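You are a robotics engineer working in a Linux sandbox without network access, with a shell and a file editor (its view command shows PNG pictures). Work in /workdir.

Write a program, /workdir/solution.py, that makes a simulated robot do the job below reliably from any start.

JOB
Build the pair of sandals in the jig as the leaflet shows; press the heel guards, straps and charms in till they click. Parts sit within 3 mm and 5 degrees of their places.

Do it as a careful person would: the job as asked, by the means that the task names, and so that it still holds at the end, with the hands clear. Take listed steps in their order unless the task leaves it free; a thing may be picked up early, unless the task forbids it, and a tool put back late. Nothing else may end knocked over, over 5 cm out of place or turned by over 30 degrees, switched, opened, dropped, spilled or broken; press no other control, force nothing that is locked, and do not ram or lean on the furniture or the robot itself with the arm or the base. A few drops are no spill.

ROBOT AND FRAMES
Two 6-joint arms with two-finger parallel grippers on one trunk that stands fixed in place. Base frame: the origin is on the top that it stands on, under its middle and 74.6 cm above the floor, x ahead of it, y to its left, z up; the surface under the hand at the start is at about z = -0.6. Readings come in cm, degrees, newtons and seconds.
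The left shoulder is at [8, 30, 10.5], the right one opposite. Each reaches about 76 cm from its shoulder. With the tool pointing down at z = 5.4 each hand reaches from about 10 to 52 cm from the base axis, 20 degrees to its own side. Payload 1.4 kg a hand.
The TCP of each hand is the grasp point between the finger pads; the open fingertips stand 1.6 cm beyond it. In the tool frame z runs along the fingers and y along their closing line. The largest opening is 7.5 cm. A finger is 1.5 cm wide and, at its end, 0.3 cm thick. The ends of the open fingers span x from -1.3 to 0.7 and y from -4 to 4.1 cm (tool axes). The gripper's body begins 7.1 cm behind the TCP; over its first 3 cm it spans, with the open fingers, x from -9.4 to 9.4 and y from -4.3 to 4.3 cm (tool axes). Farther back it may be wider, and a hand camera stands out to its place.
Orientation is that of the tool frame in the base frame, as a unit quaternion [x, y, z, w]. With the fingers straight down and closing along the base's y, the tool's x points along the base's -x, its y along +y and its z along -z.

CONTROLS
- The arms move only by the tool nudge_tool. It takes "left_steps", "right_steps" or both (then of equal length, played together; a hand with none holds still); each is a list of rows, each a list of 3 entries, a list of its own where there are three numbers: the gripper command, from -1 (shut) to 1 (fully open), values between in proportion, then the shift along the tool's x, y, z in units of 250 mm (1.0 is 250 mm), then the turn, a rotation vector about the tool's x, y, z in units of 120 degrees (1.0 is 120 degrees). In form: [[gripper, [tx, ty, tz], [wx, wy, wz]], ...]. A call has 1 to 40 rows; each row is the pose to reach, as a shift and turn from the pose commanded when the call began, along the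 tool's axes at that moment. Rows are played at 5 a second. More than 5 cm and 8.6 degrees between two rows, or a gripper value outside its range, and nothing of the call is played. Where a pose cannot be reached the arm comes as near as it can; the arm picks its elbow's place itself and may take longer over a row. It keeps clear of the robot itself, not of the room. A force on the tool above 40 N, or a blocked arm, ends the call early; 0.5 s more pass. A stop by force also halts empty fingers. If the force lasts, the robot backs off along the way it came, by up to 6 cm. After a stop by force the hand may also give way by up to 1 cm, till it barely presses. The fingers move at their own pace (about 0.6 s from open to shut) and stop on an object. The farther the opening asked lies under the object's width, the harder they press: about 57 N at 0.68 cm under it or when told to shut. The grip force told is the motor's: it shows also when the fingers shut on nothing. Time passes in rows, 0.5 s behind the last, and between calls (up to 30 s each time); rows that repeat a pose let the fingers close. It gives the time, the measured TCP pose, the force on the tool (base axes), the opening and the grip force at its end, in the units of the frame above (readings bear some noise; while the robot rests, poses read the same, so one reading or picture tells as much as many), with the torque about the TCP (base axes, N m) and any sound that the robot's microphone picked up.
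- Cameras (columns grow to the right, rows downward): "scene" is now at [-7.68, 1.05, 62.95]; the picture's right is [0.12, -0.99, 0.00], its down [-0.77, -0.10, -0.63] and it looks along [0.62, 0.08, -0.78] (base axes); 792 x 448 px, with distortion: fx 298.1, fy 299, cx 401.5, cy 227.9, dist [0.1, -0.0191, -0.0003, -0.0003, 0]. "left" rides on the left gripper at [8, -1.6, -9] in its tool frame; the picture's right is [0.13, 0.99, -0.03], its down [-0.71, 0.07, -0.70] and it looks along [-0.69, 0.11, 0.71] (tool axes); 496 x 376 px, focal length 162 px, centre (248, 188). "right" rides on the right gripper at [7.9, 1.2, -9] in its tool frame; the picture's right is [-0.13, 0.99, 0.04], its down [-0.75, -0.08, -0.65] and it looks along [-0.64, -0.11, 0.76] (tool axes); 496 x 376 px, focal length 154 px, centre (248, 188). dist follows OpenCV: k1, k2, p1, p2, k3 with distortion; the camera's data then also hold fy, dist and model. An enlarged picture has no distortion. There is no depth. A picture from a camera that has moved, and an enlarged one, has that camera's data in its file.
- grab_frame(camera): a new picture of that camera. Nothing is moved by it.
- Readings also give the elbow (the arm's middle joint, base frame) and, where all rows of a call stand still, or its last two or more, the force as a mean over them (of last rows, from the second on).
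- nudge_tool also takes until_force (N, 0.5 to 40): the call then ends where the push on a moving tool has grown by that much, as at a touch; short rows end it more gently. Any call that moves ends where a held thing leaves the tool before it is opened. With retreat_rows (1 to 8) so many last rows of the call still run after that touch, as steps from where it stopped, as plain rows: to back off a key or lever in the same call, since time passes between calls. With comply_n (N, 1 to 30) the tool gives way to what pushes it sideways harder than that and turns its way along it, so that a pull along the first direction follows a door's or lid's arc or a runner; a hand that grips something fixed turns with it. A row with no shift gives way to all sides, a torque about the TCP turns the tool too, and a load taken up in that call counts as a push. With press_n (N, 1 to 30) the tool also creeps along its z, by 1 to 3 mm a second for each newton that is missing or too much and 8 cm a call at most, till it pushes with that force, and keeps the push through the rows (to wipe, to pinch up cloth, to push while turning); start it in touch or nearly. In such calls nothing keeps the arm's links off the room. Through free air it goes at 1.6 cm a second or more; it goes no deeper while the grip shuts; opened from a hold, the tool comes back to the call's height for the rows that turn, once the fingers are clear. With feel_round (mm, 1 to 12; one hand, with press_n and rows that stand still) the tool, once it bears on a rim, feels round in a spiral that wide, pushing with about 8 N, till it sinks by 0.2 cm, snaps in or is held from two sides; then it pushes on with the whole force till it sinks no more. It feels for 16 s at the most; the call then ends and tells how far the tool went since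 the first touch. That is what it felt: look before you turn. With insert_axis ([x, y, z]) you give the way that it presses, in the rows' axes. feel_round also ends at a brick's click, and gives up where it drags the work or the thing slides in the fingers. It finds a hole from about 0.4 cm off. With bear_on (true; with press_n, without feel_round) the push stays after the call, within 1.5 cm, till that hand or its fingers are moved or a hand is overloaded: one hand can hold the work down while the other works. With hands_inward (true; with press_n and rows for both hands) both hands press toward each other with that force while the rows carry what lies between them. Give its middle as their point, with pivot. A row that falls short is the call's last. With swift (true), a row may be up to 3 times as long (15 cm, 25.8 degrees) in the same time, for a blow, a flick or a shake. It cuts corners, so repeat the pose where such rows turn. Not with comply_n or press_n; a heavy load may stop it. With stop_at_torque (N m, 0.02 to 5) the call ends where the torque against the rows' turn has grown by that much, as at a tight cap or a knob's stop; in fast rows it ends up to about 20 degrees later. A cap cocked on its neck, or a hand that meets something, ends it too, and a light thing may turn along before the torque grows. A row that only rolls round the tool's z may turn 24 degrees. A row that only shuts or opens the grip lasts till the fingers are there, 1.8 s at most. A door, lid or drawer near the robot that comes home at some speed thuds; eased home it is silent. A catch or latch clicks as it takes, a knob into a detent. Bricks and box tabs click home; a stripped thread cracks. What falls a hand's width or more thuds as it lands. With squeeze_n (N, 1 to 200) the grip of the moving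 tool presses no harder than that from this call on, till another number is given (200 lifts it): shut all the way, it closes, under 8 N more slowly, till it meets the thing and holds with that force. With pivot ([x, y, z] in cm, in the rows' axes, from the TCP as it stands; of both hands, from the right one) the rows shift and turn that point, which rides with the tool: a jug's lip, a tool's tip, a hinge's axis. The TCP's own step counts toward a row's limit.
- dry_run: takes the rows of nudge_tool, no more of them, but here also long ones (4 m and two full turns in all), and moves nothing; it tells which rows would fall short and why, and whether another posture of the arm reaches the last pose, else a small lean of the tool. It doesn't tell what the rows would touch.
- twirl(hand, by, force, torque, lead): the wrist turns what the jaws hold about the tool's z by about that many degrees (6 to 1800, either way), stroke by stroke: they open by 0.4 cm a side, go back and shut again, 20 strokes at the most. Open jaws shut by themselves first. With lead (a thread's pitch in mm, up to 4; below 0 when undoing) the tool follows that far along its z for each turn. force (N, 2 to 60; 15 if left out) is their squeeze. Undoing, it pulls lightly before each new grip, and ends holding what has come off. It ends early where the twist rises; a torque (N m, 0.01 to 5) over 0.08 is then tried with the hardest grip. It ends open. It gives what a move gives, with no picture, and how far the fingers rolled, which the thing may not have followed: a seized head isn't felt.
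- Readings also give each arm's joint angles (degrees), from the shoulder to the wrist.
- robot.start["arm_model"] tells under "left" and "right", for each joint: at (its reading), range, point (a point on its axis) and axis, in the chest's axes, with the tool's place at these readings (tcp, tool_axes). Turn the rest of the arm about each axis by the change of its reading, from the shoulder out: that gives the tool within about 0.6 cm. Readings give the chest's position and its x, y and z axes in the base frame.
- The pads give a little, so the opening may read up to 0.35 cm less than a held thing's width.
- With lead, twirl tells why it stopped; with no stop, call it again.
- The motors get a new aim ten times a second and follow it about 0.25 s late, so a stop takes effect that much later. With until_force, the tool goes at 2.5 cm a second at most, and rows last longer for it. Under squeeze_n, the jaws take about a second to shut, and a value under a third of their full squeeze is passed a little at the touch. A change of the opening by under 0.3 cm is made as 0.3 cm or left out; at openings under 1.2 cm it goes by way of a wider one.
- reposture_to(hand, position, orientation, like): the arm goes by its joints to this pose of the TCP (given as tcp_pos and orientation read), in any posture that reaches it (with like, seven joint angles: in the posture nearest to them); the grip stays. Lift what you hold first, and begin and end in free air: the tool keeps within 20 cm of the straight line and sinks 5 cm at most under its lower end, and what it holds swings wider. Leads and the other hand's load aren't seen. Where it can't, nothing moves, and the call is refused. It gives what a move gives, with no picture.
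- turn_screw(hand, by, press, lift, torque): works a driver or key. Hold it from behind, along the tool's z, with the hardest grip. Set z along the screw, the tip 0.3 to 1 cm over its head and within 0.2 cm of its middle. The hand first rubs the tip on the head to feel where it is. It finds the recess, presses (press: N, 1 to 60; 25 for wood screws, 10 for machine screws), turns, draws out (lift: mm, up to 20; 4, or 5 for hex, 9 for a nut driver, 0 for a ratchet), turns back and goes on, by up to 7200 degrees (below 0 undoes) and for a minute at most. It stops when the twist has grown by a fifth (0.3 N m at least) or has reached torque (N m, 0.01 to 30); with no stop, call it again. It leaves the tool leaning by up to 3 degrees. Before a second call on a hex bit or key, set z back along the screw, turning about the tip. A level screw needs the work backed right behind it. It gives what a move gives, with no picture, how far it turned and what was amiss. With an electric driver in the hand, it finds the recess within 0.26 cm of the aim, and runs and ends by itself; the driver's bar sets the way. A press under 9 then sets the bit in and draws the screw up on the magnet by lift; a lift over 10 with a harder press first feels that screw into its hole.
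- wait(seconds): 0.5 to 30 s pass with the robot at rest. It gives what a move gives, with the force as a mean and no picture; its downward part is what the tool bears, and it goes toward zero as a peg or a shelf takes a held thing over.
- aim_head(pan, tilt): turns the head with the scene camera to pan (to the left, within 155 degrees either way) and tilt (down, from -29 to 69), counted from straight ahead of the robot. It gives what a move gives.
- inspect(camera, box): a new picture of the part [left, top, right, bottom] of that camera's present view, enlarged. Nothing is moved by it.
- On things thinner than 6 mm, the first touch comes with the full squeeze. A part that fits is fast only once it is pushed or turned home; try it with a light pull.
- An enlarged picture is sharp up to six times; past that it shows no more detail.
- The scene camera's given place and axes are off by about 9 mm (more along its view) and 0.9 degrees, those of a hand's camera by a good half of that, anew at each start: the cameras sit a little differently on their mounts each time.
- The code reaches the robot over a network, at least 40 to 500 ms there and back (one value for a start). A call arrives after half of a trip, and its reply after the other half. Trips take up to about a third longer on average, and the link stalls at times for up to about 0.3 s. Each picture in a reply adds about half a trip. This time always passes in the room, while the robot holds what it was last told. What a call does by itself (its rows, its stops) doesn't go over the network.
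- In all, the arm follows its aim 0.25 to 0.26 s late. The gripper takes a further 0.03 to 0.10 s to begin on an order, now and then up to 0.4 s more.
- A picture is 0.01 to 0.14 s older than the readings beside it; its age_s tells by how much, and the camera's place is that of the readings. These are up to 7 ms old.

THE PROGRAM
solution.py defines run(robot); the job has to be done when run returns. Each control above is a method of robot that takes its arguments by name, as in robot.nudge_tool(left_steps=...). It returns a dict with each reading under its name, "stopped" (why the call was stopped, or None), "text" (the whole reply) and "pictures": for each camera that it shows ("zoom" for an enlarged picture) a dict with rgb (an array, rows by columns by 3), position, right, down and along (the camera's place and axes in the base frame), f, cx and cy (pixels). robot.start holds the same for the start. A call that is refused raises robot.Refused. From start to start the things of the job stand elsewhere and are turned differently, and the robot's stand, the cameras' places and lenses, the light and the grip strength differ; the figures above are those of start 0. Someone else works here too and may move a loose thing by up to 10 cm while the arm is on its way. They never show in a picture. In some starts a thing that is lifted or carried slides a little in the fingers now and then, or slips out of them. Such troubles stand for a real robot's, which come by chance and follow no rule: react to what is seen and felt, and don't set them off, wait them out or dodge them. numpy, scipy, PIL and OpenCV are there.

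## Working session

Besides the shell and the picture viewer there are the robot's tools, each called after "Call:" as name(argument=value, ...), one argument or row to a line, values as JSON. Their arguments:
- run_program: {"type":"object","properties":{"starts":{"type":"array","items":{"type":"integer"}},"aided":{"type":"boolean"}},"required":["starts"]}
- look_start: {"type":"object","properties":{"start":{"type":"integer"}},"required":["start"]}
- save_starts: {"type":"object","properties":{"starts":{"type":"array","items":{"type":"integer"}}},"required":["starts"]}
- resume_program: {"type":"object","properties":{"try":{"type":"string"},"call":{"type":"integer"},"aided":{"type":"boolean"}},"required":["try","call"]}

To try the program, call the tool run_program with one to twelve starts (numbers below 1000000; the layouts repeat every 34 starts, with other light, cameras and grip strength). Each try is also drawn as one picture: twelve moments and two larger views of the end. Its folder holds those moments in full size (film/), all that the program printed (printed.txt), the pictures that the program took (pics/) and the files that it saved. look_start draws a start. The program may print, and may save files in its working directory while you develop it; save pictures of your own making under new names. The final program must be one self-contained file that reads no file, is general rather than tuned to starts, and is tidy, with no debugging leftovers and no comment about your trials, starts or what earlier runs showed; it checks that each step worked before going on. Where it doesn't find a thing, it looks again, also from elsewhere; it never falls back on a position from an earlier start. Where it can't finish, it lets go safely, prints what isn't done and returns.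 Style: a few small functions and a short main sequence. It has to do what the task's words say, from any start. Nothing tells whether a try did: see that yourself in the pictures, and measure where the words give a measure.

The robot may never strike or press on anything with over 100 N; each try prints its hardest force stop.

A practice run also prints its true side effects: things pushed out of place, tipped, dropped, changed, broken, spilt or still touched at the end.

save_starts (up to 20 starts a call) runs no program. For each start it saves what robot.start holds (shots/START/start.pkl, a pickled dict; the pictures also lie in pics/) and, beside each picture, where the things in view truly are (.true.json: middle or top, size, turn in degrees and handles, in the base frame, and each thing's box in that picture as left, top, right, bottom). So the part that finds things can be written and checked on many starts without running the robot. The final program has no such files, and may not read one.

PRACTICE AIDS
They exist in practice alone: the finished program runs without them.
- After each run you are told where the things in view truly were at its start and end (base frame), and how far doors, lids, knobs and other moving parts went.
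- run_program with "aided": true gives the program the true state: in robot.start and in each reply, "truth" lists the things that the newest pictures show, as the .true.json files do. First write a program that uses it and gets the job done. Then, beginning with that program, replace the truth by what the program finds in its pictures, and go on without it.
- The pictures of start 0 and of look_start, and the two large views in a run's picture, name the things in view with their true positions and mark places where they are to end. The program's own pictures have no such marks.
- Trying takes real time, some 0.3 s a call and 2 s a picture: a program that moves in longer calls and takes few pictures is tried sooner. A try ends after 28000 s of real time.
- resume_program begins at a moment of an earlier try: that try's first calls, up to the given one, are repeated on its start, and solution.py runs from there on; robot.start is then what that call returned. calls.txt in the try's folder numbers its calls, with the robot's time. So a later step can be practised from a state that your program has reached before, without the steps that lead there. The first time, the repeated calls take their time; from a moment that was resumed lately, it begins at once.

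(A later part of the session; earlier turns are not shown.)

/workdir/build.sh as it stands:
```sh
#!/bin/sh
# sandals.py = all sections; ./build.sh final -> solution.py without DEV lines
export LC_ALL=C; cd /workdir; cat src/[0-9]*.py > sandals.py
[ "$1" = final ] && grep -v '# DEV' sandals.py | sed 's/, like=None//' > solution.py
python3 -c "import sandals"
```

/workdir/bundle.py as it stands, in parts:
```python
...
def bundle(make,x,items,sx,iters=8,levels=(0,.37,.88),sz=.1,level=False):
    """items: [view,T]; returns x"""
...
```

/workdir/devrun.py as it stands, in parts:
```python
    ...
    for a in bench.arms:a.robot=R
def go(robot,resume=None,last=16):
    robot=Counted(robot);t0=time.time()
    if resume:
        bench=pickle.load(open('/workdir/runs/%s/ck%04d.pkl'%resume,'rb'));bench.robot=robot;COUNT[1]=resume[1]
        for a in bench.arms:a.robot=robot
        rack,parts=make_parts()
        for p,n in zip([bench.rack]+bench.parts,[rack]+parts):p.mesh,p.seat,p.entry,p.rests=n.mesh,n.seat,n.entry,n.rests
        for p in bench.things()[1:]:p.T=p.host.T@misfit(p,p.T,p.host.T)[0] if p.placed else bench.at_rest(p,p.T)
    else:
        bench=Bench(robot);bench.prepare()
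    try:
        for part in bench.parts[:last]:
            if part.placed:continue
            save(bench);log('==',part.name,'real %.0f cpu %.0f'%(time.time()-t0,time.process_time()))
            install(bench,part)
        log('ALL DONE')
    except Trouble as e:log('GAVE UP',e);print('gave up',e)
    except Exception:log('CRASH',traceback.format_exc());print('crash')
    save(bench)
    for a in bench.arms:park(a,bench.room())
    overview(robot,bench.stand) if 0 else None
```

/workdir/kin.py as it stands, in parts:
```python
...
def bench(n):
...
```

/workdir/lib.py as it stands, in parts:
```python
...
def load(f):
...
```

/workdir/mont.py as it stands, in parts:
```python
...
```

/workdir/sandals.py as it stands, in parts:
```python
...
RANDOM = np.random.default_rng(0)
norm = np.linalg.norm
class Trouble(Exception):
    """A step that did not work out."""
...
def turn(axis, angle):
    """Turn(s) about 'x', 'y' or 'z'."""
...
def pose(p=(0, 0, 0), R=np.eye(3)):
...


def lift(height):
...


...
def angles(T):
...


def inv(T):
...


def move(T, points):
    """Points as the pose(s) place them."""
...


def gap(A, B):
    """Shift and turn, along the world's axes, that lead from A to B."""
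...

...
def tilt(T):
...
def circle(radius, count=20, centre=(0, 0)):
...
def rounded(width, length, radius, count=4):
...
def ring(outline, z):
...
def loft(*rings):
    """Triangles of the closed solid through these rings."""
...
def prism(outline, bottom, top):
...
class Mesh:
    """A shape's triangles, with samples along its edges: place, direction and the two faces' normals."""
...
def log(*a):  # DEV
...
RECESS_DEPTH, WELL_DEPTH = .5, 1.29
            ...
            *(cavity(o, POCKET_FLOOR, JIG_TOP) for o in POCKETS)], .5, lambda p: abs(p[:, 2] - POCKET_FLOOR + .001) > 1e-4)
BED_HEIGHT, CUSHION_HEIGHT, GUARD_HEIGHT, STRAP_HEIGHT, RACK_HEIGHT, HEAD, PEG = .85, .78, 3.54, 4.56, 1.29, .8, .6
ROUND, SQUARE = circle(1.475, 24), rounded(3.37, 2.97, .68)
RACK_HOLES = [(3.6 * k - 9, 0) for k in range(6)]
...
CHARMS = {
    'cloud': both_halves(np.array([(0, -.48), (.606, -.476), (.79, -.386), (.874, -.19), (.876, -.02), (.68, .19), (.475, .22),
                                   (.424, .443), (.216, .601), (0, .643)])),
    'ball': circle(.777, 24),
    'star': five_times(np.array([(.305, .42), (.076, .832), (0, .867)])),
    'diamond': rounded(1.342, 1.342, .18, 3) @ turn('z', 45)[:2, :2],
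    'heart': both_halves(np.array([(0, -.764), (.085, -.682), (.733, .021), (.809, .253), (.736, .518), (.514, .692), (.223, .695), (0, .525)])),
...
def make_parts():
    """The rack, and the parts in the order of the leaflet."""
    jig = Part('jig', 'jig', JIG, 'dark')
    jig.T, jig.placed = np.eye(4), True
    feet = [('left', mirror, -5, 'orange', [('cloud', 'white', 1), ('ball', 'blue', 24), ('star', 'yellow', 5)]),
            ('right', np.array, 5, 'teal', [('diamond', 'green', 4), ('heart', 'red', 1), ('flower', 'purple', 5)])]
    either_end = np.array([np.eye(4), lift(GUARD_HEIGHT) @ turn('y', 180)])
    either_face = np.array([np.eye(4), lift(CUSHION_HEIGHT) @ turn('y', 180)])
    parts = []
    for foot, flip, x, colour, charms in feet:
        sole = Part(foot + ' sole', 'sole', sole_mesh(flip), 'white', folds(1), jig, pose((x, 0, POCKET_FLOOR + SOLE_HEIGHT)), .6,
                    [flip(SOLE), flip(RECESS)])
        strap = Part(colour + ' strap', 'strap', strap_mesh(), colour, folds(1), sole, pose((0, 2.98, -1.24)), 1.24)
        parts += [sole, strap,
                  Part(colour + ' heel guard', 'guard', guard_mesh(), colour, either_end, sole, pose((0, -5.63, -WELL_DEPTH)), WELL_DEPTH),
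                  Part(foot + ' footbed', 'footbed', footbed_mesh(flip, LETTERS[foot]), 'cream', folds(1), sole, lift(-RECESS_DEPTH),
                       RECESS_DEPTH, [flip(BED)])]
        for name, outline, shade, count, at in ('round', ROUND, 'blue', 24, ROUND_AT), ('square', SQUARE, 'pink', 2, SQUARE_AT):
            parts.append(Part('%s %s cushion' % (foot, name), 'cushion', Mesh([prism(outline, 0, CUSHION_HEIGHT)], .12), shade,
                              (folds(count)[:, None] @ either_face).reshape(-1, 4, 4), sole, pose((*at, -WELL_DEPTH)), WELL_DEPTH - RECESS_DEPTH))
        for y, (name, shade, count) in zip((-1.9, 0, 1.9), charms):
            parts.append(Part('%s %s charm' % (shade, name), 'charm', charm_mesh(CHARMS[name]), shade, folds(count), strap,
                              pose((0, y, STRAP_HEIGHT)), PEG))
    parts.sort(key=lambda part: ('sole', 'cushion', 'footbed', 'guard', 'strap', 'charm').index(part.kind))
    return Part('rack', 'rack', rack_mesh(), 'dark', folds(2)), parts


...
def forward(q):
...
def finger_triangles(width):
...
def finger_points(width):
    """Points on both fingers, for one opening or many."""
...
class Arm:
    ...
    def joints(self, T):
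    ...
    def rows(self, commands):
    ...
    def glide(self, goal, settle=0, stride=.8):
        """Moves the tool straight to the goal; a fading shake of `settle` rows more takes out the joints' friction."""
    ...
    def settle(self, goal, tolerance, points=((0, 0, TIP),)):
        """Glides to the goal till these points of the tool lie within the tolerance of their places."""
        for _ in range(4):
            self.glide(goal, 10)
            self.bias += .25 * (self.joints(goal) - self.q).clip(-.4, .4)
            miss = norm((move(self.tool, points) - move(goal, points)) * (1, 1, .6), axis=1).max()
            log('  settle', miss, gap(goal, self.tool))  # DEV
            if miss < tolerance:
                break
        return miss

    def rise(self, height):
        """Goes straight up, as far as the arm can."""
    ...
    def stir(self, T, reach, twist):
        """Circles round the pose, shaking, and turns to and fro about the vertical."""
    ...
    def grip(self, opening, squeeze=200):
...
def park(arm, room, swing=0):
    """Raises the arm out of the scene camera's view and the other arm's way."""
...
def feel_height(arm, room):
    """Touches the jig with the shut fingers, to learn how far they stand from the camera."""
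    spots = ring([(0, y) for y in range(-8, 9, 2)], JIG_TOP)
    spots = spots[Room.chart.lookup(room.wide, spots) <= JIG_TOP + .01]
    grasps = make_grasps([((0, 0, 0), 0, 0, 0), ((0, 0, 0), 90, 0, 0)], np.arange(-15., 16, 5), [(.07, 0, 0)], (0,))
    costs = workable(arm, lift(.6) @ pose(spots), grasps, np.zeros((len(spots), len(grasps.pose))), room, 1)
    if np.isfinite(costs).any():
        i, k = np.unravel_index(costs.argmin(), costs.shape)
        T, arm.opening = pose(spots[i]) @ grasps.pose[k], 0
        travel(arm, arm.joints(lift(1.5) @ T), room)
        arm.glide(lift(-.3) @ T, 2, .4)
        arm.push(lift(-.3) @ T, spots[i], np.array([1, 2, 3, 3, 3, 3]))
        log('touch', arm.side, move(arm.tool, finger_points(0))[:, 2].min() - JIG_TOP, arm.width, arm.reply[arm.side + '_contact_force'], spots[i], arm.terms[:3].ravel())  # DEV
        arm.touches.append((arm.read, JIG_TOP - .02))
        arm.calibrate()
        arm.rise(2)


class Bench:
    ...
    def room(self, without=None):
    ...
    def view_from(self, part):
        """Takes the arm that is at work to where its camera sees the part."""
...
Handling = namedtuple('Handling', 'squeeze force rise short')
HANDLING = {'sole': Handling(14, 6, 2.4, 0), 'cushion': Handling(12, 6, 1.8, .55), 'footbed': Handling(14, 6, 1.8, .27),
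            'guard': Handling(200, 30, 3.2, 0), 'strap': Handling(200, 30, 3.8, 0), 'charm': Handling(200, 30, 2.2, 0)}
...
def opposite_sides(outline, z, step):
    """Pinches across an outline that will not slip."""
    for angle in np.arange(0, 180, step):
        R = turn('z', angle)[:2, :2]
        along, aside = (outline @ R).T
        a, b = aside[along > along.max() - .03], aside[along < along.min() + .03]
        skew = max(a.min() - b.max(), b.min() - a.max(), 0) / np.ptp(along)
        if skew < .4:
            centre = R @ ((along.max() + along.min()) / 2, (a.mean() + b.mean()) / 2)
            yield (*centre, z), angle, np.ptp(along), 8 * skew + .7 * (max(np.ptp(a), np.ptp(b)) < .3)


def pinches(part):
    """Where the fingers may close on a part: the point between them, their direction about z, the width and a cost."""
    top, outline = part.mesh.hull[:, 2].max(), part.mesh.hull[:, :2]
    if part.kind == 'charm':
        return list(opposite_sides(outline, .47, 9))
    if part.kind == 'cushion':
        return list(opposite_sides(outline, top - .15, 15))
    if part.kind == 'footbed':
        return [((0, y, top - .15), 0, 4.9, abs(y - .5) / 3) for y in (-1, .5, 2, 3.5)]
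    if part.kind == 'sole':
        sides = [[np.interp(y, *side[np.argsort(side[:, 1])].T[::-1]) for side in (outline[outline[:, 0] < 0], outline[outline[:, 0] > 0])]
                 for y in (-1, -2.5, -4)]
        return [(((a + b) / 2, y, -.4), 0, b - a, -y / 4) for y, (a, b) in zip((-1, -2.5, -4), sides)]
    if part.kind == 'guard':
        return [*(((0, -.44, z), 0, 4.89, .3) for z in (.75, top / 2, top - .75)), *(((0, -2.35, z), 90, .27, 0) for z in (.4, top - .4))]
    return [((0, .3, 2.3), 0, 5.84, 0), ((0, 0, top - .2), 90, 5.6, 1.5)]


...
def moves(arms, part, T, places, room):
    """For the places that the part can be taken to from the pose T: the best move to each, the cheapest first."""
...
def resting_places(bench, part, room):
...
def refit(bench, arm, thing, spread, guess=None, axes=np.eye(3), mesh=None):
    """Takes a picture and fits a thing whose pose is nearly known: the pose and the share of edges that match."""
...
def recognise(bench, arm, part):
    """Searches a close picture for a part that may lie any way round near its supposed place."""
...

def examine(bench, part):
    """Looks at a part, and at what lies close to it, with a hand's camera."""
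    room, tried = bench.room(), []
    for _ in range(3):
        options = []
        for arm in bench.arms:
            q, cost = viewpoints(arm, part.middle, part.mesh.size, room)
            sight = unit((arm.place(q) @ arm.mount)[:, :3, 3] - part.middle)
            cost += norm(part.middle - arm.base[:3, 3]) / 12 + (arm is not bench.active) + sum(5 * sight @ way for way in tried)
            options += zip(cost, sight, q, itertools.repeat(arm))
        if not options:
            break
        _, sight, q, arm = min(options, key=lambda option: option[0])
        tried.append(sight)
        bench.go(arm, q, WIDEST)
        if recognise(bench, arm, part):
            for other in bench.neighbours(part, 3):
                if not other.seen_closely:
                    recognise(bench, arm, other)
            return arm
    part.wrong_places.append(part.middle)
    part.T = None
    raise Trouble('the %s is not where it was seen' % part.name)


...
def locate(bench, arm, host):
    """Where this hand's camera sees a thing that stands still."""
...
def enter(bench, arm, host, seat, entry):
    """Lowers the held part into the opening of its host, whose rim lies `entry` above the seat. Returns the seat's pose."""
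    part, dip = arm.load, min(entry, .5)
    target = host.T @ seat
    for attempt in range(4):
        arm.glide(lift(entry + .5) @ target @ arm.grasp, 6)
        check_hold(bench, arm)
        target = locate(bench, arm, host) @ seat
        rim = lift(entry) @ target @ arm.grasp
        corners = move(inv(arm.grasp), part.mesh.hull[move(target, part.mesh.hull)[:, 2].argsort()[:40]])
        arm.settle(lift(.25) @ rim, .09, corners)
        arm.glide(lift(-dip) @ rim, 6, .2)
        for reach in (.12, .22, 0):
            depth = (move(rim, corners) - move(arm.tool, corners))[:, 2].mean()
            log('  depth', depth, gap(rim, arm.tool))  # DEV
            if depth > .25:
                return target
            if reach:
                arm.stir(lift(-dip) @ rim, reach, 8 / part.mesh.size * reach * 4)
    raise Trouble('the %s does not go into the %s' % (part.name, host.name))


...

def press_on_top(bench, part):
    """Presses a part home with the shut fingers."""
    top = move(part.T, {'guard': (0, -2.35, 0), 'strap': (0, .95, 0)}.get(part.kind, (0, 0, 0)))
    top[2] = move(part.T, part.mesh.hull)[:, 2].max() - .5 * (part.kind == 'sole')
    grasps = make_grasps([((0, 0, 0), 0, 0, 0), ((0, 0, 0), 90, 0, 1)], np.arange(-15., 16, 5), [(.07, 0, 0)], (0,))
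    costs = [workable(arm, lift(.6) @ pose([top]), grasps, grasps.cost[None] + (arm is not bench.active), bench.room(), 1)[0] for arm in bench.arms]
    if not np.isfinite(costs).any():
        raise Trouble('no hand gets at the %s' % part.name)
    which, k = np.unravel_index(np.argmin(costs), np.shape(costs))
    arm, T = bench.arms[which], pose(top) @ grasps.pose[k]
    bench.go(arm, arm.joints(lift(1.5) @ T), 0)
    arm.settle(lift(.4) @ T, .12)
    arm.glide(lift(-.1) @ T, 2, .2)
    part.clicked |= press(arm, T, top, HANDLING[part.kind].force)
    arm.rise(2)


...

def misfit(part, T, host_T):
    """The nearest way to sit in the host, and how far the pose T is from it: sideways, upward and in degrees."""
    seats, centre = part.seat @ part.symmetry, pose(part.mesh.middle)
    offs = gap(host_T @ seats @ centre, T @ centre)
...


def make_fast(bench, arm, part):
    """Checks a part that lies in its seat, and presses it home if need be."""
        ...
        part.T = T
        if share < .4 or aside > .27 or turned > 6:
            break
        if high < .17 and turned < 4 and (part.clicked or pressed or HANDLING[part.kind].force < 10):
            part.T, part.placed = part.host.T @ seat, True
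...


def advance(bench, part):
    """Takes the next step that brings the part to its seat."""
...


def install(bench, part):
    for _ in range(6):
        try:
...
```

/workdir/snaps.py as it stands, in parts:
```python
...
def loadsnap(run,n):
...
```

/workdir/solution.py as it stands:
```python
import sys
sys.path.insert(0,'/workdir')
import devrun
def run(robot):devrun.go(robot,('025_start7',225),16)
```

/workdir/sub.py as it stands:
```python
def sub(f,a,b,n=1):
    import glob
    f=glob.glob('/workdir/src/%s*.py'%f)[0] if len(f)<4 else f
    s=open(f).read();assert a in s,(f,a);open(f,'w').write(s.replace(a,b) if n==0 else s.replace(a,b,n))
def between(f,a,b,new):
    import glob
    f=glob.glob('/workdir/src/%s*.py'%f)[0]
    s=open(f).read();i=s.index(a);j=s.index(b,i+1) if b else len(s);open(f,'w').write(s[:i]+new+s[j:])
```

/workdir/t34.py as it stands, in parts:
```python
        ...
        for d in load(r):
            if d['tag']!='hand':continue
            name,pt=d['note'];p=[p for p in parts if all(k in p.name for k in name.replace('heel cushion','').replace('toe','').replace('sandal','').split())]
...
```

```bash
cd /workdir && export OPENBLAS_NUM_THREADS=1; sed -i "s/if d\['tag'\]!='hand':continue/if d['tag']!='hand' or not d['note']:continue/" t34.py; time python3 t34.py | cut -c1-200
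```

```text
yellow star charm 18 [-0.1  -0.1  -0.1  -0.08  0.01  0.02  0.06  0.06  0.17  0.18  0.33  0.34  0.45  0.46  0.68  0.7   0.91  0.91]
orange heel guard 34 [-0.36 -0.32 -0.15 -0.12 -0.11 -0.11 -0.1  -0.1  -0.09 -0.09 -0.07 -0.07 -0.07 -0.07 -0.06 -0.06 -0.06 -0.06 -0.05 -0.04 -0.04 -0.04 -0.01 -0.01 -0.    0.    0.    0.03
  0.05  0.06  0.06  0.1   0.1   0.1 ]
purple flower charm 18 [-0.29 -0.29 -0.15  0.05  0.07  0.17  0.21  0.21  0.29  0.29  0.3   0.38  0.39  0.43  0.46  0.46  0.46  0.47]
left round cushion 20 [-0.46 -0.2  -0.15 -0.15 -0.13 -0.12 -0.12 -0.1  -0.08 -0.08 -0.07 -0.04 -0.03 -0.03  0.01  0.01  0.05  0.05  0.16  0.17]
green diamond charm 18 [-0.39 -0.39 -0.36 -0.36 -0.21 -0.19 -0.18 -0.14 -0.14 -0.13 -0.02 -0.    0.    0.01  0.01  0.03  0.25  0.26]
blue ball charm 17 [-0.68 -0.65 -0.31 -0.24 -0.23 -0.16 -0.09 -0.05 -0.04  0.03  0.06  0.06  0.06  0.18  0.28  0.3   0.31]
white cloud charm 4 [-0.05 -0.04  0.1   0.51]
left square cushion 18 [-0.61 -0.49 -0.48 -0.46 -0.46 -0.46 -0.41 -0.4  -0.4  -0.32 -0.31 -0.31 -0.28 -0.26 -0.26 -0.21  0.25  0.3 ]
red heart charm 12 [-0.08 -0.07 -0.05  0.02  0.14  0.15  0.28  0.31  0.33  0.33  0.35  0.43]
score 0.725 z [ 0.012  0.013 -0.074 -0.09   0.103  0.069  0.499  0.504 -0.133  0.033 -0.005 -0.009 -0.062 -0.023  0.005  0.009  0.075  0.064]
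score 0.725 z [ 0.01   0.011 -0.068 -0.089  0.101  0.068  0.501  0.502 -0.131  0.03  -0.003 -0.01  -0.065 -0.023  0.004  0.007  0.073  0.062]
[3.37  2.971 0.78  0.672]
score 0.818 z [-0.09  -0.089  0.078  0.078 -0.141 -0.055 -0.003 -0.004  0.169  0.176 -0.034  0.009  0.016  0.02  -0.076 -0.076  0.01   0.02  -0.016 -0.015]
score 0.821 z [-0.09  -0.09   0.076  0.078 -0.134 -0.057 -0.003 -0.008  0.169  0.176 -0.033  0.008  0.016  0.018 -0.078 -0.078  0.008  0.02  -0.016 -0.015]
[1.484 0.701]
real	0m39.017s
user	0m37.793s
sys	0m0.650s
```

```bash
cd /workdir && export OPENBLAS_NUM_THREADS=1; cat > t35.py <<'E'
from snaps import *
from bundle import bundle
np.set_printoptions(precision=3)
I=pickle.load(open('/tmp/close.pkl','rb'))
def cm(o,H,like):
    peg = loft(ring(circle(.138, 12), -PEG), ring(circle(.24, 12), .19 - PEG), ring(circle(.24, 12), .001))
    return Mesh([prism(o, 0, H), peg], .08, lambda p: abs(p[:, 2] - .001) > 1e-4,like=like)
for name in I:
    if 'charm' not in name:continue
    k=name.split()[1]
    f,x=(lambda x,l:cm(CHARMS[k]*x[0],x[1],l)),[1,.8]
    if k=='diamond':f,x=(lambda x,l:cm(rounded(x[0],x[0],x[2],3)@turn('z',45)[:2,:2],x[1],l)),[1.342,.8,.18]
    for _ in range(2):x=bundle(f,x,I[name],np.full(len(x),.05),levels=(0,.37,.85,.98),sz=.06)
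    print(k,x)
E
python3 t35.py | grep -v "^score\|^ " ; python3 - <<'E'
from sub import *
sub('2_',"= .85, .78, 3.54","= .85, .7, 3.54")
sub('2_',"circle(1.475, 24), rounded(3.37, 2.97, .68)","circle(1.484, 24), rounded(3.37, 2.97, .78)")
sub('2_',"pose((*at, -WELL_DEPTH)), WELL_DEPTH - RECESS_DEPTH","pose((*at, .05 - WELL_DEPTH)), .75")
sub('8_',"return list(opposite_sides(outline, top - .15, 15))","return list(opposite_sides(outline, top - .1, 15))")
sub('8_',".7 * (max(np.ptp(a), np.ptp(b)) < .3)",".7 * (max(np.ptp(a), np.ptp(b)) < .25 * np.ptp(along)) + np.ptp(along) / 2")
sub('8_',"'cushion': Handling(12, 6, 1.8, .55)","'cushion': Handling(9, 6, 1.8, .5)")
sub('9_',"""            if depth > .25:
                return target
""","""            if depth > min(.25, move(rim, finger_points(arm.width))[:, 2].min() - move(rim, corners)[:, 2].min() - .15):
                return target
""")
between('9_','def press_on_top','''    grasps = make_grasps''','''def press_on_top(bench, part, shift):
    """Presses a part home with the shut fingers, which first work it sideways by the shift."""
    top = move(part.T, {'guard': (0, -2.35, 0), 'strap': (0, .95, 0)}.get(part.kind, (0, 0, 0)))
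    top[2] = move(part.T, part.mesh.hull)[:, 2].max() - .5 * (part.kind == 'sole')
''')
sub('9_',"""    arm.glide(lift(-.1) @ T, 2, .2)
""","""    arm.glide(lift(-.3) @ T, 2, .2)
    T = pose((*shift[:2], -.3)) @ T
    if HANDLING[part.kind].force < 10:
        arm.stir(lift(-.4) @ T, .2, 2)
""")
sub('9_',"press_on_top(bench, part)\n","press_on_top(bench, part, gap(T, host_T @ seat))\n")
sub('9_',"""        if share < .4 or aside > .27 or turned > 6:
            break
        if high < .17 and turned < 4 and""","""        if share < .4 or aside > .4 or turned > 12:
            break
        if aside < .25 and high < .17 and turned < 4 and""")
sub('9_',"""    examine(bench, part)
    for other in bench.in_the_way""","""    arm = examine(bench, part)
    _, aside, _, turned = misfit(part, part.T, part.host.T)
    if aside < .4 and turned < 12:
        return make_fast(bench, arm, part)
    for other in bench.in_the_way""")
E
./build.sh; sed -i "s/('025_start7',225)/('027_start7',313)/" solution.py; head -3 runs/027_start7/calls.txt | cut -c1-100; tail -2 runs/027_start7/calls.txt | cut -c1-100; ls runs/027_start7/ck*
```

```text
star [0.996 0.791]
flower [1.001 0.781]
diamond [1.339 0.763 0.192]
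ball [0.998 0.776]
cloud [0.999 0.804]
heart [0.999 0.801]
1 1.2 s aim_head
2 1.4 s grab_frame
3 2.5 s reposture_to
313 641.9 s inspect
314 646.0 s nudge_tool
runs/027_start7/ck0225.pkl
runs/027_start7/ck0251.pkl
runs/027_start7/ck0313.pkl
```

```bash
cd /workdir && python3 - <<'E'
from sub import *
sub('2_',"1.29, .8, .6","1.29, .785, .6")
sub('2_',"rounded(1.342, 1.342, .18, 3)","rounded(1.338, 1.338, .19, 3)")
E
./build.sh
```

```text
(no output)
```

Call:
resume_program(
  try="027_start7",
  call=313,
)

```text
start 7: the program ran to its end; ended at 1066 s after 200 calls; force stops 0; side effects: none; picture: runs/028_start7/film.png
truly, at the start (base frame, cm): left-foot sandal sole middle [29.0, 44.7, 0.3], turned 100.0 degrees; round heel cushion middle [23.6, -0.7, -0.4], turned 90.0 degrees; square toe cushion middle [17.6, 22.0, -0.4], turned -73.0 degrees; left-foot footbed middle [20.5, 35.2, -0.3], turned -113.0 degrees; right-foot sandal sole middle [38.3, -39.3, 0.3], turned 128.0 degrees; round heel cushion middle [21.3, -27.7, -0.4], turned 146.0 degrees; square toe cushion middle [25.6, -15.0, -0.4], turned -42.0 degrees; right-foot footbed middle [38.4, -20.1, -0.3], turned -78.0 degrees; orange heel guard middle [14.5, -5.2, 0.3], turned -178.0 degrees; orange sandal strap middle [32.0, 24.3, 1.6], turned 178.0 degrees; yellow star charm middle [18.6, 17.5, 0.0], turned -152.0 degrees; blue ball charm middle [24.0, 20.9, 0.0], turned 92.0 degrees; white cloud charm middle [42.0, -18.4, 0.7], turned -133.0 degrees; teal heel guard middle [19.0, 10.6, 0.3], turned -50.0 degrees; teal sandal strap middle [52.1, -23.1, 1.6], turned -21.0 degrees; purple flower charm middle [46.2, -11.2, 0.0], turned -169.0 degrees
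truly, at the end (base frame, cm): left-foot sandal sole middle [35.4, 10.4, 0.7], turned -85.0 degrees; round heel cushion middle [30.0, 9.9, 0.8], turned 126.0 degrees; square toe cushion middle [17.6, 22.0, -0.4], turned -73.0 degrees; left-foot footbed middle [20.5, 35.2, -0.3], turned -113.0 degrees; right-foot sandal sole middle [36.2, 0.4, 0.7], turned -86.0 degrees; round heel cushion middle [21.3, -27.7, -0.4], turned 146.0 degrees; square toe cushion middle [38.6, 10.7, 0.8], turned 95.0 degrees; right-foot footbed middle [38.4, -20.1, -0.3], turned -78.0 degrees; orange heel guard middle [14.5, -5.2, 0.3], turned -178.0 degrees; orange sandal strap middle [32.0, 24.3, 1.6], turned 178.0 degrees; yellow star charm middle [18.6, 17.5, 0.0], turned -152.0 degrees; blue ball charm middle [24.0, 20.9, 0.0], turned 92.0 degrees; white cloud charm middle [42.0, -18.4, 0.7], turned -133.0 degrees; teal heel guard middle [8.8, 12.4, 0.3], turned -10.0 degrees; teal sandal strap middle [52.1, -23.1, 1.6], turned -21.0 degrees; purple flower charm middle [46.2, -11.2, 0.0], turned -169.0 degrees
left square cushion: the left square cushion is not in its seat
left square cushion: the left square cushion is not in its seat
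left square cushion: the left square cushion is not in its seat
left square cushion: the left square cushion is not in its seat
left square cushion: the left square cushion is not in its seat
left square cushion: the left square cushion is not in its seat
gave up the left square cushion could not be fitted
```

```bash
cd /workdir && ./L 028_start7 "TROUB" | head -16; ./L 028_start7 | grep misfit | tail -3; python3 snaps.py 3 028_start7 $(./L 028_start7 | grep "refit left square" | cut -d' ' -f1 | sed -n '2p;8p;18p')
```

```text
313 == left square real 0 cpu 1
315 rec left square .9 [.02 -.08 .06 -10.33 -2.17 -.51] tilt 6.4 low .49
316 refit left sole .68 [-.09 .02 -.09 -.52 -.58 .85]
317 refit left square .82 [.1 -.06 .22 -1.08 2.64 .29]
317 misfit left square .82 .23 -.33 5.34 clicked False [.06 .25 -.33 5.16 1.19 .64]
322 push 6.0 [1.2, -.7, 6.8] [.08 .39 .35 .94 -.34 .27] []
326 refit left sole .69 [-.05 -.09 -.08 -.38 -.47 .8]
327 refit left square .79 [.1 -.08 .29 -.44 .41 -.67]
327 misfit left square .79 .15 -.16 4.41 clicked False [.03 .17 -.16 4.2 1.04 .82]
332 push 6.0 [4.0, -1.9, 8.0] [.15 .27 .17 .69 -.23 .03] []
336 refit left sole .69 [-.04 -.11 -.08 -.48 -.52 .79]
337 refit left square .6 [.03 .02 .28 -.78 2.16 -.78]
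337 misfit left square .6 .07 .02 4.18 clicked False [-.02 .09 .02 3.06 2.74 .78]
342 push 6.0 [5.0, -2.1, 7.3] [.04 .25 .01 .18 -.62 .] []
347 rec left square .89 [.15 .19 -.48 4.62 -3.2 -1.47] tilt 7.29 low .45
348 refit left sole .68 [-.01 -.16 -.08 -.54 -.58 .73]
482 misfit left square .74 .23 -.33 5.5 clicked False [.08 .25 -.33 5.48 -.35 -.33]
493 misfit left square .79 .14 -.16 5.38 clicked False [.02 .17 -.16 5.24 .93 .81]
504 misfit left square .82 .13 -.16 5.59 clicked False [.02 .16 -.16 5.39 1.33 .71]
```

View /workdir/v/a.png

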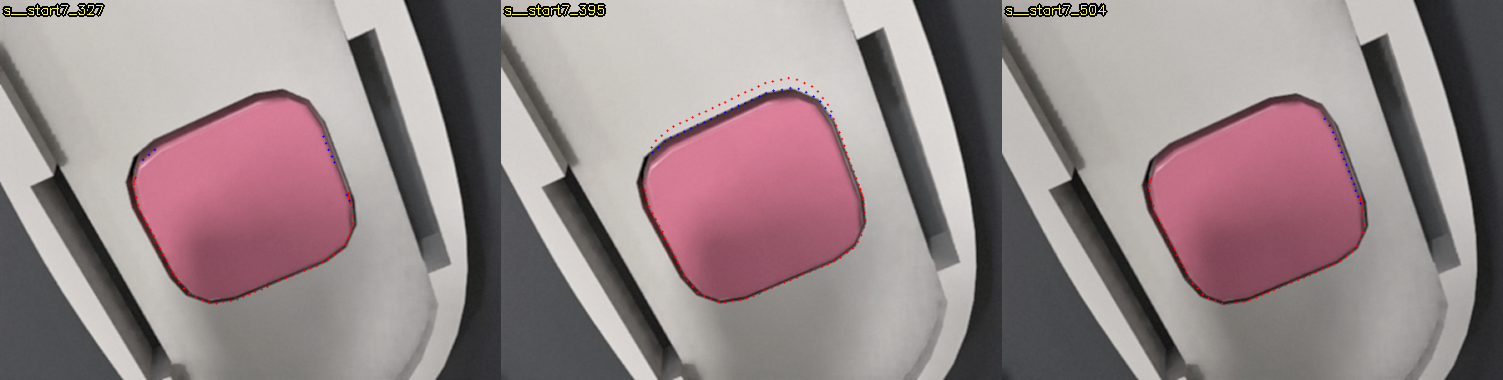

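```bash
cd /workdir && export OPENBLAS_NUM_THREADS=1; cat > t36.py <<'E'
from snaps import *
for run,n in [('028_start7',k) for k in (317,327,337,482,504)]+[('027_start7',251)]:
    h,d=loadsnap(run,n-1),loadsnap(run,n);p=P[d['name']];v=d['view'];g=h['T']@p.seat
    pc=v.focal[0]/norm(g[:3,3]-v.T[:3,3]);bl=np.vstack([move(d['tool'],finger_triangles(d['width'])),move(h['T'],p.host.mesh.tri)])
    for sp in (.06,.06,.08,1,1,2),(.2,.2,.3,3,3,5):
        sc=np.geomspace(max(3,pc*sp[0]/3),max(1,pc*.025),4)[[0,1,2,3,3]]
        T,s=fit(p.mesh,g,[v],sp,bl,sc);print(n,round(s,2),gap(g,T),end='  ')
    print()
E
python3 t36.py
```

```text
317 0.68 [ 0.04  0.01  0.13  0.43 -0.52 -0.28]  317 0.76 [-0.05  0.04  0.09  1.1   3.63  1.34]  
327 0.69 [-0.03  0.04  0.07  0.97  2.22  0.7 ]  327 0.79 [-0.03  0.06  0.04  1.82  3.37  0.96]  
337 0.73 [ 0.02  0.06 -0.06  0.15 -0.25 -0.3 ]  337 0.76 [-0.05  0.04  0.12  1.83  3.56  1.11]  
482 0.61 [ 0.04  0.09 -0.03  1.67 -0.83 -0.81]  482 0.76 [-0.04  0.04  0.08  1.36  3.76  1.17]  
504 0.69 [ 0.05 -0.01  0.11 -0.25 -0.87  0.56]  504 0.75 [-0.04  0.05  0.06  1.86  3.94  1.27]  
251 0.67 [ 0.05 -0.01  0.03 -0.01 -0.02  0.37]  251 0.72 [ 0.    0.03  0.12  1.08 -0.13  0.44]  
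```

```bash
cd /workdir && python3 - <<'E'
from sub import *
between('9_','def misfit','def advance','''def nearest_seat(part):
    seats = part.seat @ part.symmetry
    return seats[norm(angles(inv(part.host.T @ seats) @ part.T), axis=1).argmin()]


def misfit(part, T, seat):
    """How far the pose T is from the seat: sideways, upward at its worst corner, and turned about the vertical."""
    off = gap(seat @ pose(part.mesh.middle), T @ pose(part.mesh.middle))
    return norm(off[:2]), (move(T, part.mesh.hull) - move(seat, part.mesh.hull))[:, 2].max(), abs(off[5]) * (len(part.symmetry) < 20)


def make_fast(bench, arm, part):
    """Checks a part that lies in its seat, and presses it home if need be."""
    for pressed in range(3):
        seat = locate(bench, arm, part.host) @ nearest_seat(part)
        T, share = refit(bench, arm, part, (.15, .15, .25, 2, 2, 5), seat)
        aside, high, turned = misfit(part, T, seat)
        log(' misfit', part.name, share, aside, high, turned, 'clicked', part.clicked)  # DEV
        if share > .45 and aside < .25 and high < .28 and turned < 4.5 and (part.clicked or pressed or HANDLING[part.kind].force < 10):
            part.T, part.placed = part.host.T @ nearest_seat(part), True
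            return
        if share > .45:
            part.T = T
        elif not recognise(bench, arm, part) or not near_seat(part):
            break
        press_on_top(bench, part, gap(part.T, seat))
        arm = bench.view_from(part)
    raise Trouble('the %s is not in its seat' % part.name)


def near_seat(part):
    aside, high, turned = misfit(part, part.T, part.host.T @ nearest_seat(part))
    return aside < .45 and high < part.entry + .4 and turned < 12


''')
sub('9_',"""    _, aside, _, turned = misfit(part, part.T, part.host.T)
    if aside < .4 and turned < 12:
""","""    if near_seat(part):
""")
sub('devrun.py',"misfit(p,p.T,p.host.T)[0]","nearest_seat(p)")
sub('9_',"for _ in range(6):","for _ in range(4):")
E
./build.sh
```

```text
(no output)
```

Call:
resume_program(
  try="027_start7",
  call=313,
)

```text
start 7: the program ran to its end; ended at 961 s after 161 calls; force stops 0; side effects: none; picture: runs/029_start7/film.png
truly, at the start (base frame, cm): left-foot sandal sole middle [29.0, 44.7, 0.3], turned 100.0 degrees; round heel cushion middle [23.6, -0.7, -0.4], turned 90.0 degrees; square toe cushion middle [17.6, 22.0, -0.4], turned -73.0 degrees; left-foot footbed middle [20.5, 35.2, -0.3], turned -113.0 degrees; right-foot sandal sole middle [38.3, -39.3, 0.3], turned 128.0 degrees; round heel cushion middle [21.3, -27.7, -0.4], turned 146.0 degrees; square toe cushion middle [25.6, -15.0, -0.4], turned -42.0 degrees; right-foot footbed middle [38.4, -20.1, -0.3], turned -78.0 degrees; orange heel guard middle [14.5, -5.2, 0.3], turned -178.0 degrees; orange sandal strap middle [32.0, 24.3, 1.6], turned 178.0 degrees; yellow star charm middle [18.6, 17.5, 0.0], turned -152.0 degrees; blue ball charm middle [24.0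, 20.9, 0.0], turned 92.0 degrees; white cloud charm middle [42.0, -18.4, 0.7], turned -133.0 degrees; teal heel guard middle [19.0, 10.6, 0.3], turned -50.0 degrees; teal sandal strap middle [52.1, -23.1, 1.6], turned -21.0 degrees; purple flower charm middle [46.2, -11.2, 0.0], turned -169.0 degrees
truly, at the end (base frame, cm): left-foot sandal sole middle [35.4, 10.4, 0.7], turned -85.0 degrees; round heel cushion middle [30.1, 9.8, 0.8], turned 126.0 degrees; left-foot footbed middle [35.6, 10.4, 1.7], turned -85.0 degrees; right-foot sandal sole middle [36.2, 0.4, 0.7], turned -86.0 degrees; square toe cushion middle [38.7, 10.7, 0.8], turned 95.0 degrees; right-foot footbed middle [36.5, 0.5, 1.7], turned -86.0 degrees; orange heel guard middle [14.1, -6.3, 0.3], turned 174.0 degrees; orange sandal strap middle [32.0, 24.3, 1.6], turned 178.0 degrees; yellow star charm middle [18.6, 17.5, 0.0], turned -152.0 degrees; blue ball charm middle [24.0, 20.9, 0.0], turned 92.0 degrees; white cloud charm middle [35.9, -35.6, -0.2], turned 5.0 degrees; teal heel guard middle [8.8, 12.4, 0.3], turned -10.0 degrees; teal sandal strap middle [52.1, -23.1, 1.6], turned -21.0 degrees; purple flower charm middle [46.2, -11.2, 0.0], turned -169.0 degrees; red heart charm middle [42.7, 23.7, 0.0], turned 30.0 degrees; green diamond charm middle [34.5, 37.4, 0.0], turned 119.0 degrees
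orange heel guard: the fingers missed the orange heel guard
orange heel guard: the arm fell short
orange heel guard: the arm fell short
orange heel guard: the arm fell short
gave up the orange heel guard could not be fitted
```

```bash
cd /workdir && ./L 029_start7 "TROUB\|refit\|recog" | head -48 | cut -c1-150;  W=400 ./L 029_start7 | grep -A12 "== orange"; W=400 ./L 029_start7 | grep STOP | head -1
```

```text
313 == left square real 0 cpu 1
317 misfit left square .68 .04 .2 .32 clicked False
317 == right round real 3 cpu 1
320 direct right round right 5.04 sole [5. -5.42] tilt .0 .0 tool .0 .0 lean 0 w 2.97 4.07
326 gripped right round width 2.85 of 2.97 force 10.0 [-.04 -.01 .01 .02 -. .29]
328 put right round right sole .55 lean .0 grasp off [-.03 -.01 -.01 -.02 -.06 .68]
337 depth .39 [-.04 -.04 -.39 -.1 -.08 .]
342 misfit right round .68 .04 .1 .0 clicked False
342 == right square real 41 cpu 2
346 direct right square left 5.39 sole [5. 3.18] tilt .0 .0 tool .0 .0 lean 0 w 3.78 4.88
354 gripped right square width 3.68 of 3.78 force 10.2 [. .04 .02 .07 -.1 -.01]
356 put right square right sole .48 lean .0 grasp off [.12 -.05 -.04 -.07 .72 -.14]
365 depth .47 [-.08 .11 -.47 -.08 -.2 -.]
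370 misfit right square .82 .11 .04 .21 clicked False
370 == left footbed real 79 cpu 4
372 direct left footbed left 2.7 sole [-5. .] tilt .0 .0 tool .0 .0 lean 0 w 4.9 6.0
378 gripped left footbed width 4.26 of 4.9 force 9.6 [.07 -.02 .01 -.02 -.04 .01]
380 put left footbed left sole .14 lean .0 grasp off [-.03 .03 .07 .87 -.7 .11]
389 depth .42 [.1 .03 -.41 .01 -.2 .05]
394 misfit left footbed .8 .04 .16 .39 clicked False
394 == right footbed real 116 cpu 5
400 aside white cloud right 14.51 None [40.58 -3.03] tilt 90.0 60.32 tool .38 29.68 lean 0 w 1.75 2.85
406 gripped white cloud width 1.63 of 1.75 force 51.0 [.01 .01 .01 .02 -. -.02]
408 put white cloud None .6 lean .0 grasp off [.05 .04 -.02 1.79 -.97 .67]
416 direct right footbed right 2.62 sole [5. .] tilt .0 .0 tool 6.0 6.0 lean 0 w 4.9 6.0
422 gripped right footbed width 4.29 of 4.9 force 9.9 [-.02 -.01 -.03 -.03 -.09 .07]
424 put right footbed right sole .35 lean .0 grasp off [.01 -.01 -.01 -.89 -.22 .25]
431 depth .38 [-.03 .05 -.38 .01 .19 .01]
436 misfit right footbed .82 .1 .04 .06 clicked False
436 == orange guard real 170 cpu 8
438 aside orange guard left 9.16 None [19.81 -13.58] tilt 89.24 .0 tool 47.24 42.0 lean 0 w 4.89 5.99
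446 gripped orange guard width .29 of 4.89 force 51.4 [.02 .02 .02 .12 -.04 -.09]
450 aside orange guard right 11.22 None [4.91 -19.89] tilt 90.0 .0 tool 42.43 48.0 lean 0 w 4.89 5.99
456 STOP None the arm would meet the robot's body; short by .7 cm and 3.0 degrees) right joints allow a turn about the tool's z of: [.0, -100.0] chest
459 aside orange guard right 11.11 None [21.97 -7.61] tilt 90.0 .0 tool 42.43 48.0 lean 0 w 4.89 5.99
464 STOP None the arm would meet the robot's body; short by .8 cm and 2.0 degrees) right joints allow a turn about the tool's z of: [.0, -100.0] chest
467 aside orange guard right 9.78 None [25.19 -5.06] tilt 90.0 .0 tool 42.43 48.0 lean 0 w 4.89 5.99
472 STOP None the arm would meet the robot's body; short by .8 cm and 3.0 degrees) right joints allow a turn about the tool's z of: [.0, -100.0] chest
473 GAVE UP the orange guard could not be fitted
436 == orange guard real 170 cpu 8
438 rec orange guard 1.01 [3.65 -.04 -.12 .77 -10.97 179.3] tilt 89.24 low -.14
438 aside orange guard left 9.16 None [19.81 -13.58] tilt 89.24 .0 tool 47.24 42.0 lean 0 w 4.89 5.99
442 refit orange guard .81 [-.23 .03 .12 -.54 -1.03 .09]
446 gripped orange guard width .29 of 4.89 force 51.4 [.02 .02 .02 .12 -.04 -.09]
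448 TROUBLE orange guard the fingers missed the orange guard
450 rec orange guard .96 [-2.53 -.43 -.18 -2.16 -14.75 171.25] tilt 90.0 low -.17
450 aside orange guard right 11.22 None [4.91 -19.89] tilt 90.0 .0 tool 42.43 48.0 lean 0 w 4.89 5.99
454 refit orange guard .7 [.23 .03 -.13 2.68 -1.18 .01]
456 STOP None the arm would meet the robot's body; short by .7 cm and 3.0 degrees) right joints allow a turn about the tool's z of: [.0, -100.0] chest position: [.0, .02, 10.49] chest axes: [[1.0, .0, .0], [.0, 1.0, .0], [.0, .0, 1.0]] head pan, tilt: [.1, 60.0] [68.71 -35.38 154.69 22.01 -2.4 -17.31] [68.85 -33.55 158.36 16.37 -2.34 -17.2]
457 TROUBLE orange guard the arm fell short
459 rec orange guard 1.0 [-.01 -.02 .02 1.03 .96 .2] tilt 90.46 low -.16
459 aside orange guard right 11.11 None [21.97 -7.61] tilt 90.0 .0 tool 42.43 48.0 lean 0 w 4.89 5.99
456 STOP None the arm would meet the robot's body; short by .7 cm and 3.0 degrees) right joints allow a turn about the tool's z of: [.0, -100.0] chest position: [.0, .02, 10.49] chest axes: [[1.0, .0, .0], [.0, 1.0, .0], [.0, .0, 1.0]] head pan, tilt: [.1, 60.0] [68.71 -35.38 154.69 22.01 -2.4 -17.31] [68.85 -33.55 158.36 16.37 -2.34 -17.2]
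```

```bash
cd /workdir && python3 - <<'E'
from sub import *
sub('devrun.py',"def go(robot,resume=None,last=16):","def go(robot,resume=None,last=16,then=None):")
sub('devrun.py',"        log('ALL DONE')","        log('ALL DONE')\n        if then:then(bench)")
E
cat > solution.py <<'E'
import sys,pickle
sys.path.insert(0,'/workdir')
import devrun
from sandals import *
def exp(b):
    p=b.parts[8];examine(b,p);room=b.room(p)
    pl=[x for x in resting_places(b,p,room) if abs(tilt(x.T)-90)<5]
    plan=moves(b.arms,p,p.T,pl,room)[0];a=plan.arm;log(a.side,180-tilt(p.T@plan.grasp),plan.width,plan.grasp[:3,3])
    b.go(a,a.joints(lift(3)@p.T@plan.grasp),6.2);p.T,_=refit(b,a,p,(.25,.25,.15,2,2,5))
    a.settle(p.T@plan.grasp,.12)
    for sq in (3,6,10,20,40):
        a.grip(0,sq);a.grip(0,sq);log(sq,a.width,a.reply[a.side+'_gripper_force']);refit(b,a,p,(.25,.25,.15,2,2,5))
    a.grip(6.2);a.rise(4)
    park(a,b.room())
    D=[]
    for a in b.arms:
        park(a,b.room())
        for k in range(400):
            while 1:
                q=RANDOM.uniform((-120,-70,100,-88,-88,-118),(120,60,175,88,88,118))
                T=forward(q)
                if T[2,2]<-.5 and -10.5<T[2,3]<5 and (norm(T[:2,3])<26 or norm(move(a.mounting,T[:3,3])[:2])<22):break
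            try:r=b.robot.dry_run(**a.rows(q[None]));D.append((a.side,q,r['text']))
            except b.robot.Refused as e:D.append((a.side,q,str(e)))
    pickle.dump(D,open('dry.pkl','wb'))
def run(robot):devrun.go(robot,('029_start7',473),8,exp)
E
```

```text
(no output)
```

Call:
resume_program(
  try="029_start7",
  call=473,
)

```text
start 7: the program ran to its end; ended at 1111 s after 823 calls; force stops 0; side effects: none; picture: runs/030_start7/film.png
truly, at the start (base frame, cm): left-foot sandal sole middle [29.0, 44.7, 0.3], turned 100.0 degrees; round heel cushion middle [23.6, -0.7, -0.4], turned 90.0 degrees; square toe cushion middle [17.6, 22.0, -0.4], turned -73.0 degrees; left-foot footbed middle [20.5, 35.2, -0.3], turned -113.0 degrees; right-foot sandal sole middle [38.3, -39.3, 0.3], turned 128.0 degrees; round heel cushion middle [21.3, -27.7, -0.4], turned 146.0 degrees; square toe cushion middle [25.6, -15.0, -0.4], turned -42.0 degrees; right-foot footbed middle [38.4, -20.1, -0.3], turned -78.0 degrees; orange heel guard middle [14.5, -5.2, 0.3], turned -178.0 degrees; orange sandal strap middle [32.0, 24.3, 1.6], turned 178.0 degrees; yellow star charm middle [18.6, 17.5, 0.0], turned -152.0 degrees; blue ball charm middle [24.0, 20.9, 0.0], turned 92.0 degrees; white cloud charm middle [42.0, -18.4, 0.7], turned -133.0 degrees; teal heel guard middle [19.0, 10.6, 0.3], turned -50.0 degrees; teal sandal strap middle [52.1, -23.1, 1.6], turned -21.0 degrees; purple flower charm middle [46.2, -11.2, 0.0], turned -169.0 degrees
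truly, at the end (base frame, cm): left-foot sandal sole middle [35.4, 10.4, 0.7], turned -85.0 degrees; round heel cushion middle [30.1, 9.8, 0.8], turned 126.0 degrees; left-foot footbed middle [35.6, 10.4, 1.7], turned -85.0 degrees; right-foot sandal sole middle [36.2, 0.4, 0.7], turned -86.0 degrees; square toe cushion middle [38.7, 10.7, 0.8], turned 95.0 degrees; right-foot footbed middle [36.5, 0.5, 1.7], turned -86.0 degrees; orange heel guard middle [14.2, -6.3, 0.3], turned 174.0 degrees; orange sandal strap middle [32.0, 24.3, 1.6], turned 178.0 degrees; yellow star charm middle [18.6, 17.5, 0.0], turned -152.0 degrees; blue ball charm middle [24.0, 20.9, 0.0], turned 92.0 degrees; white cloud charm middle [35.9, -35.6, -0.2], turned 5.0 degrees; teal heel guard middle [8.8, 12.4, 0.3], turned -10.0 degrees; teal sandal strap middle [52.1, -23.1, 1.6], turned -21.0 degrees; purple flower charm middle [46.2, -11.2, 0.0], turned -169.0 degrees; red heart charm middle [42.7, 23.7, 0.0], turned 30.0 degrees; green diamond charm middle [34.5, 37.4, 0.0], turned 119.0 degrees
```

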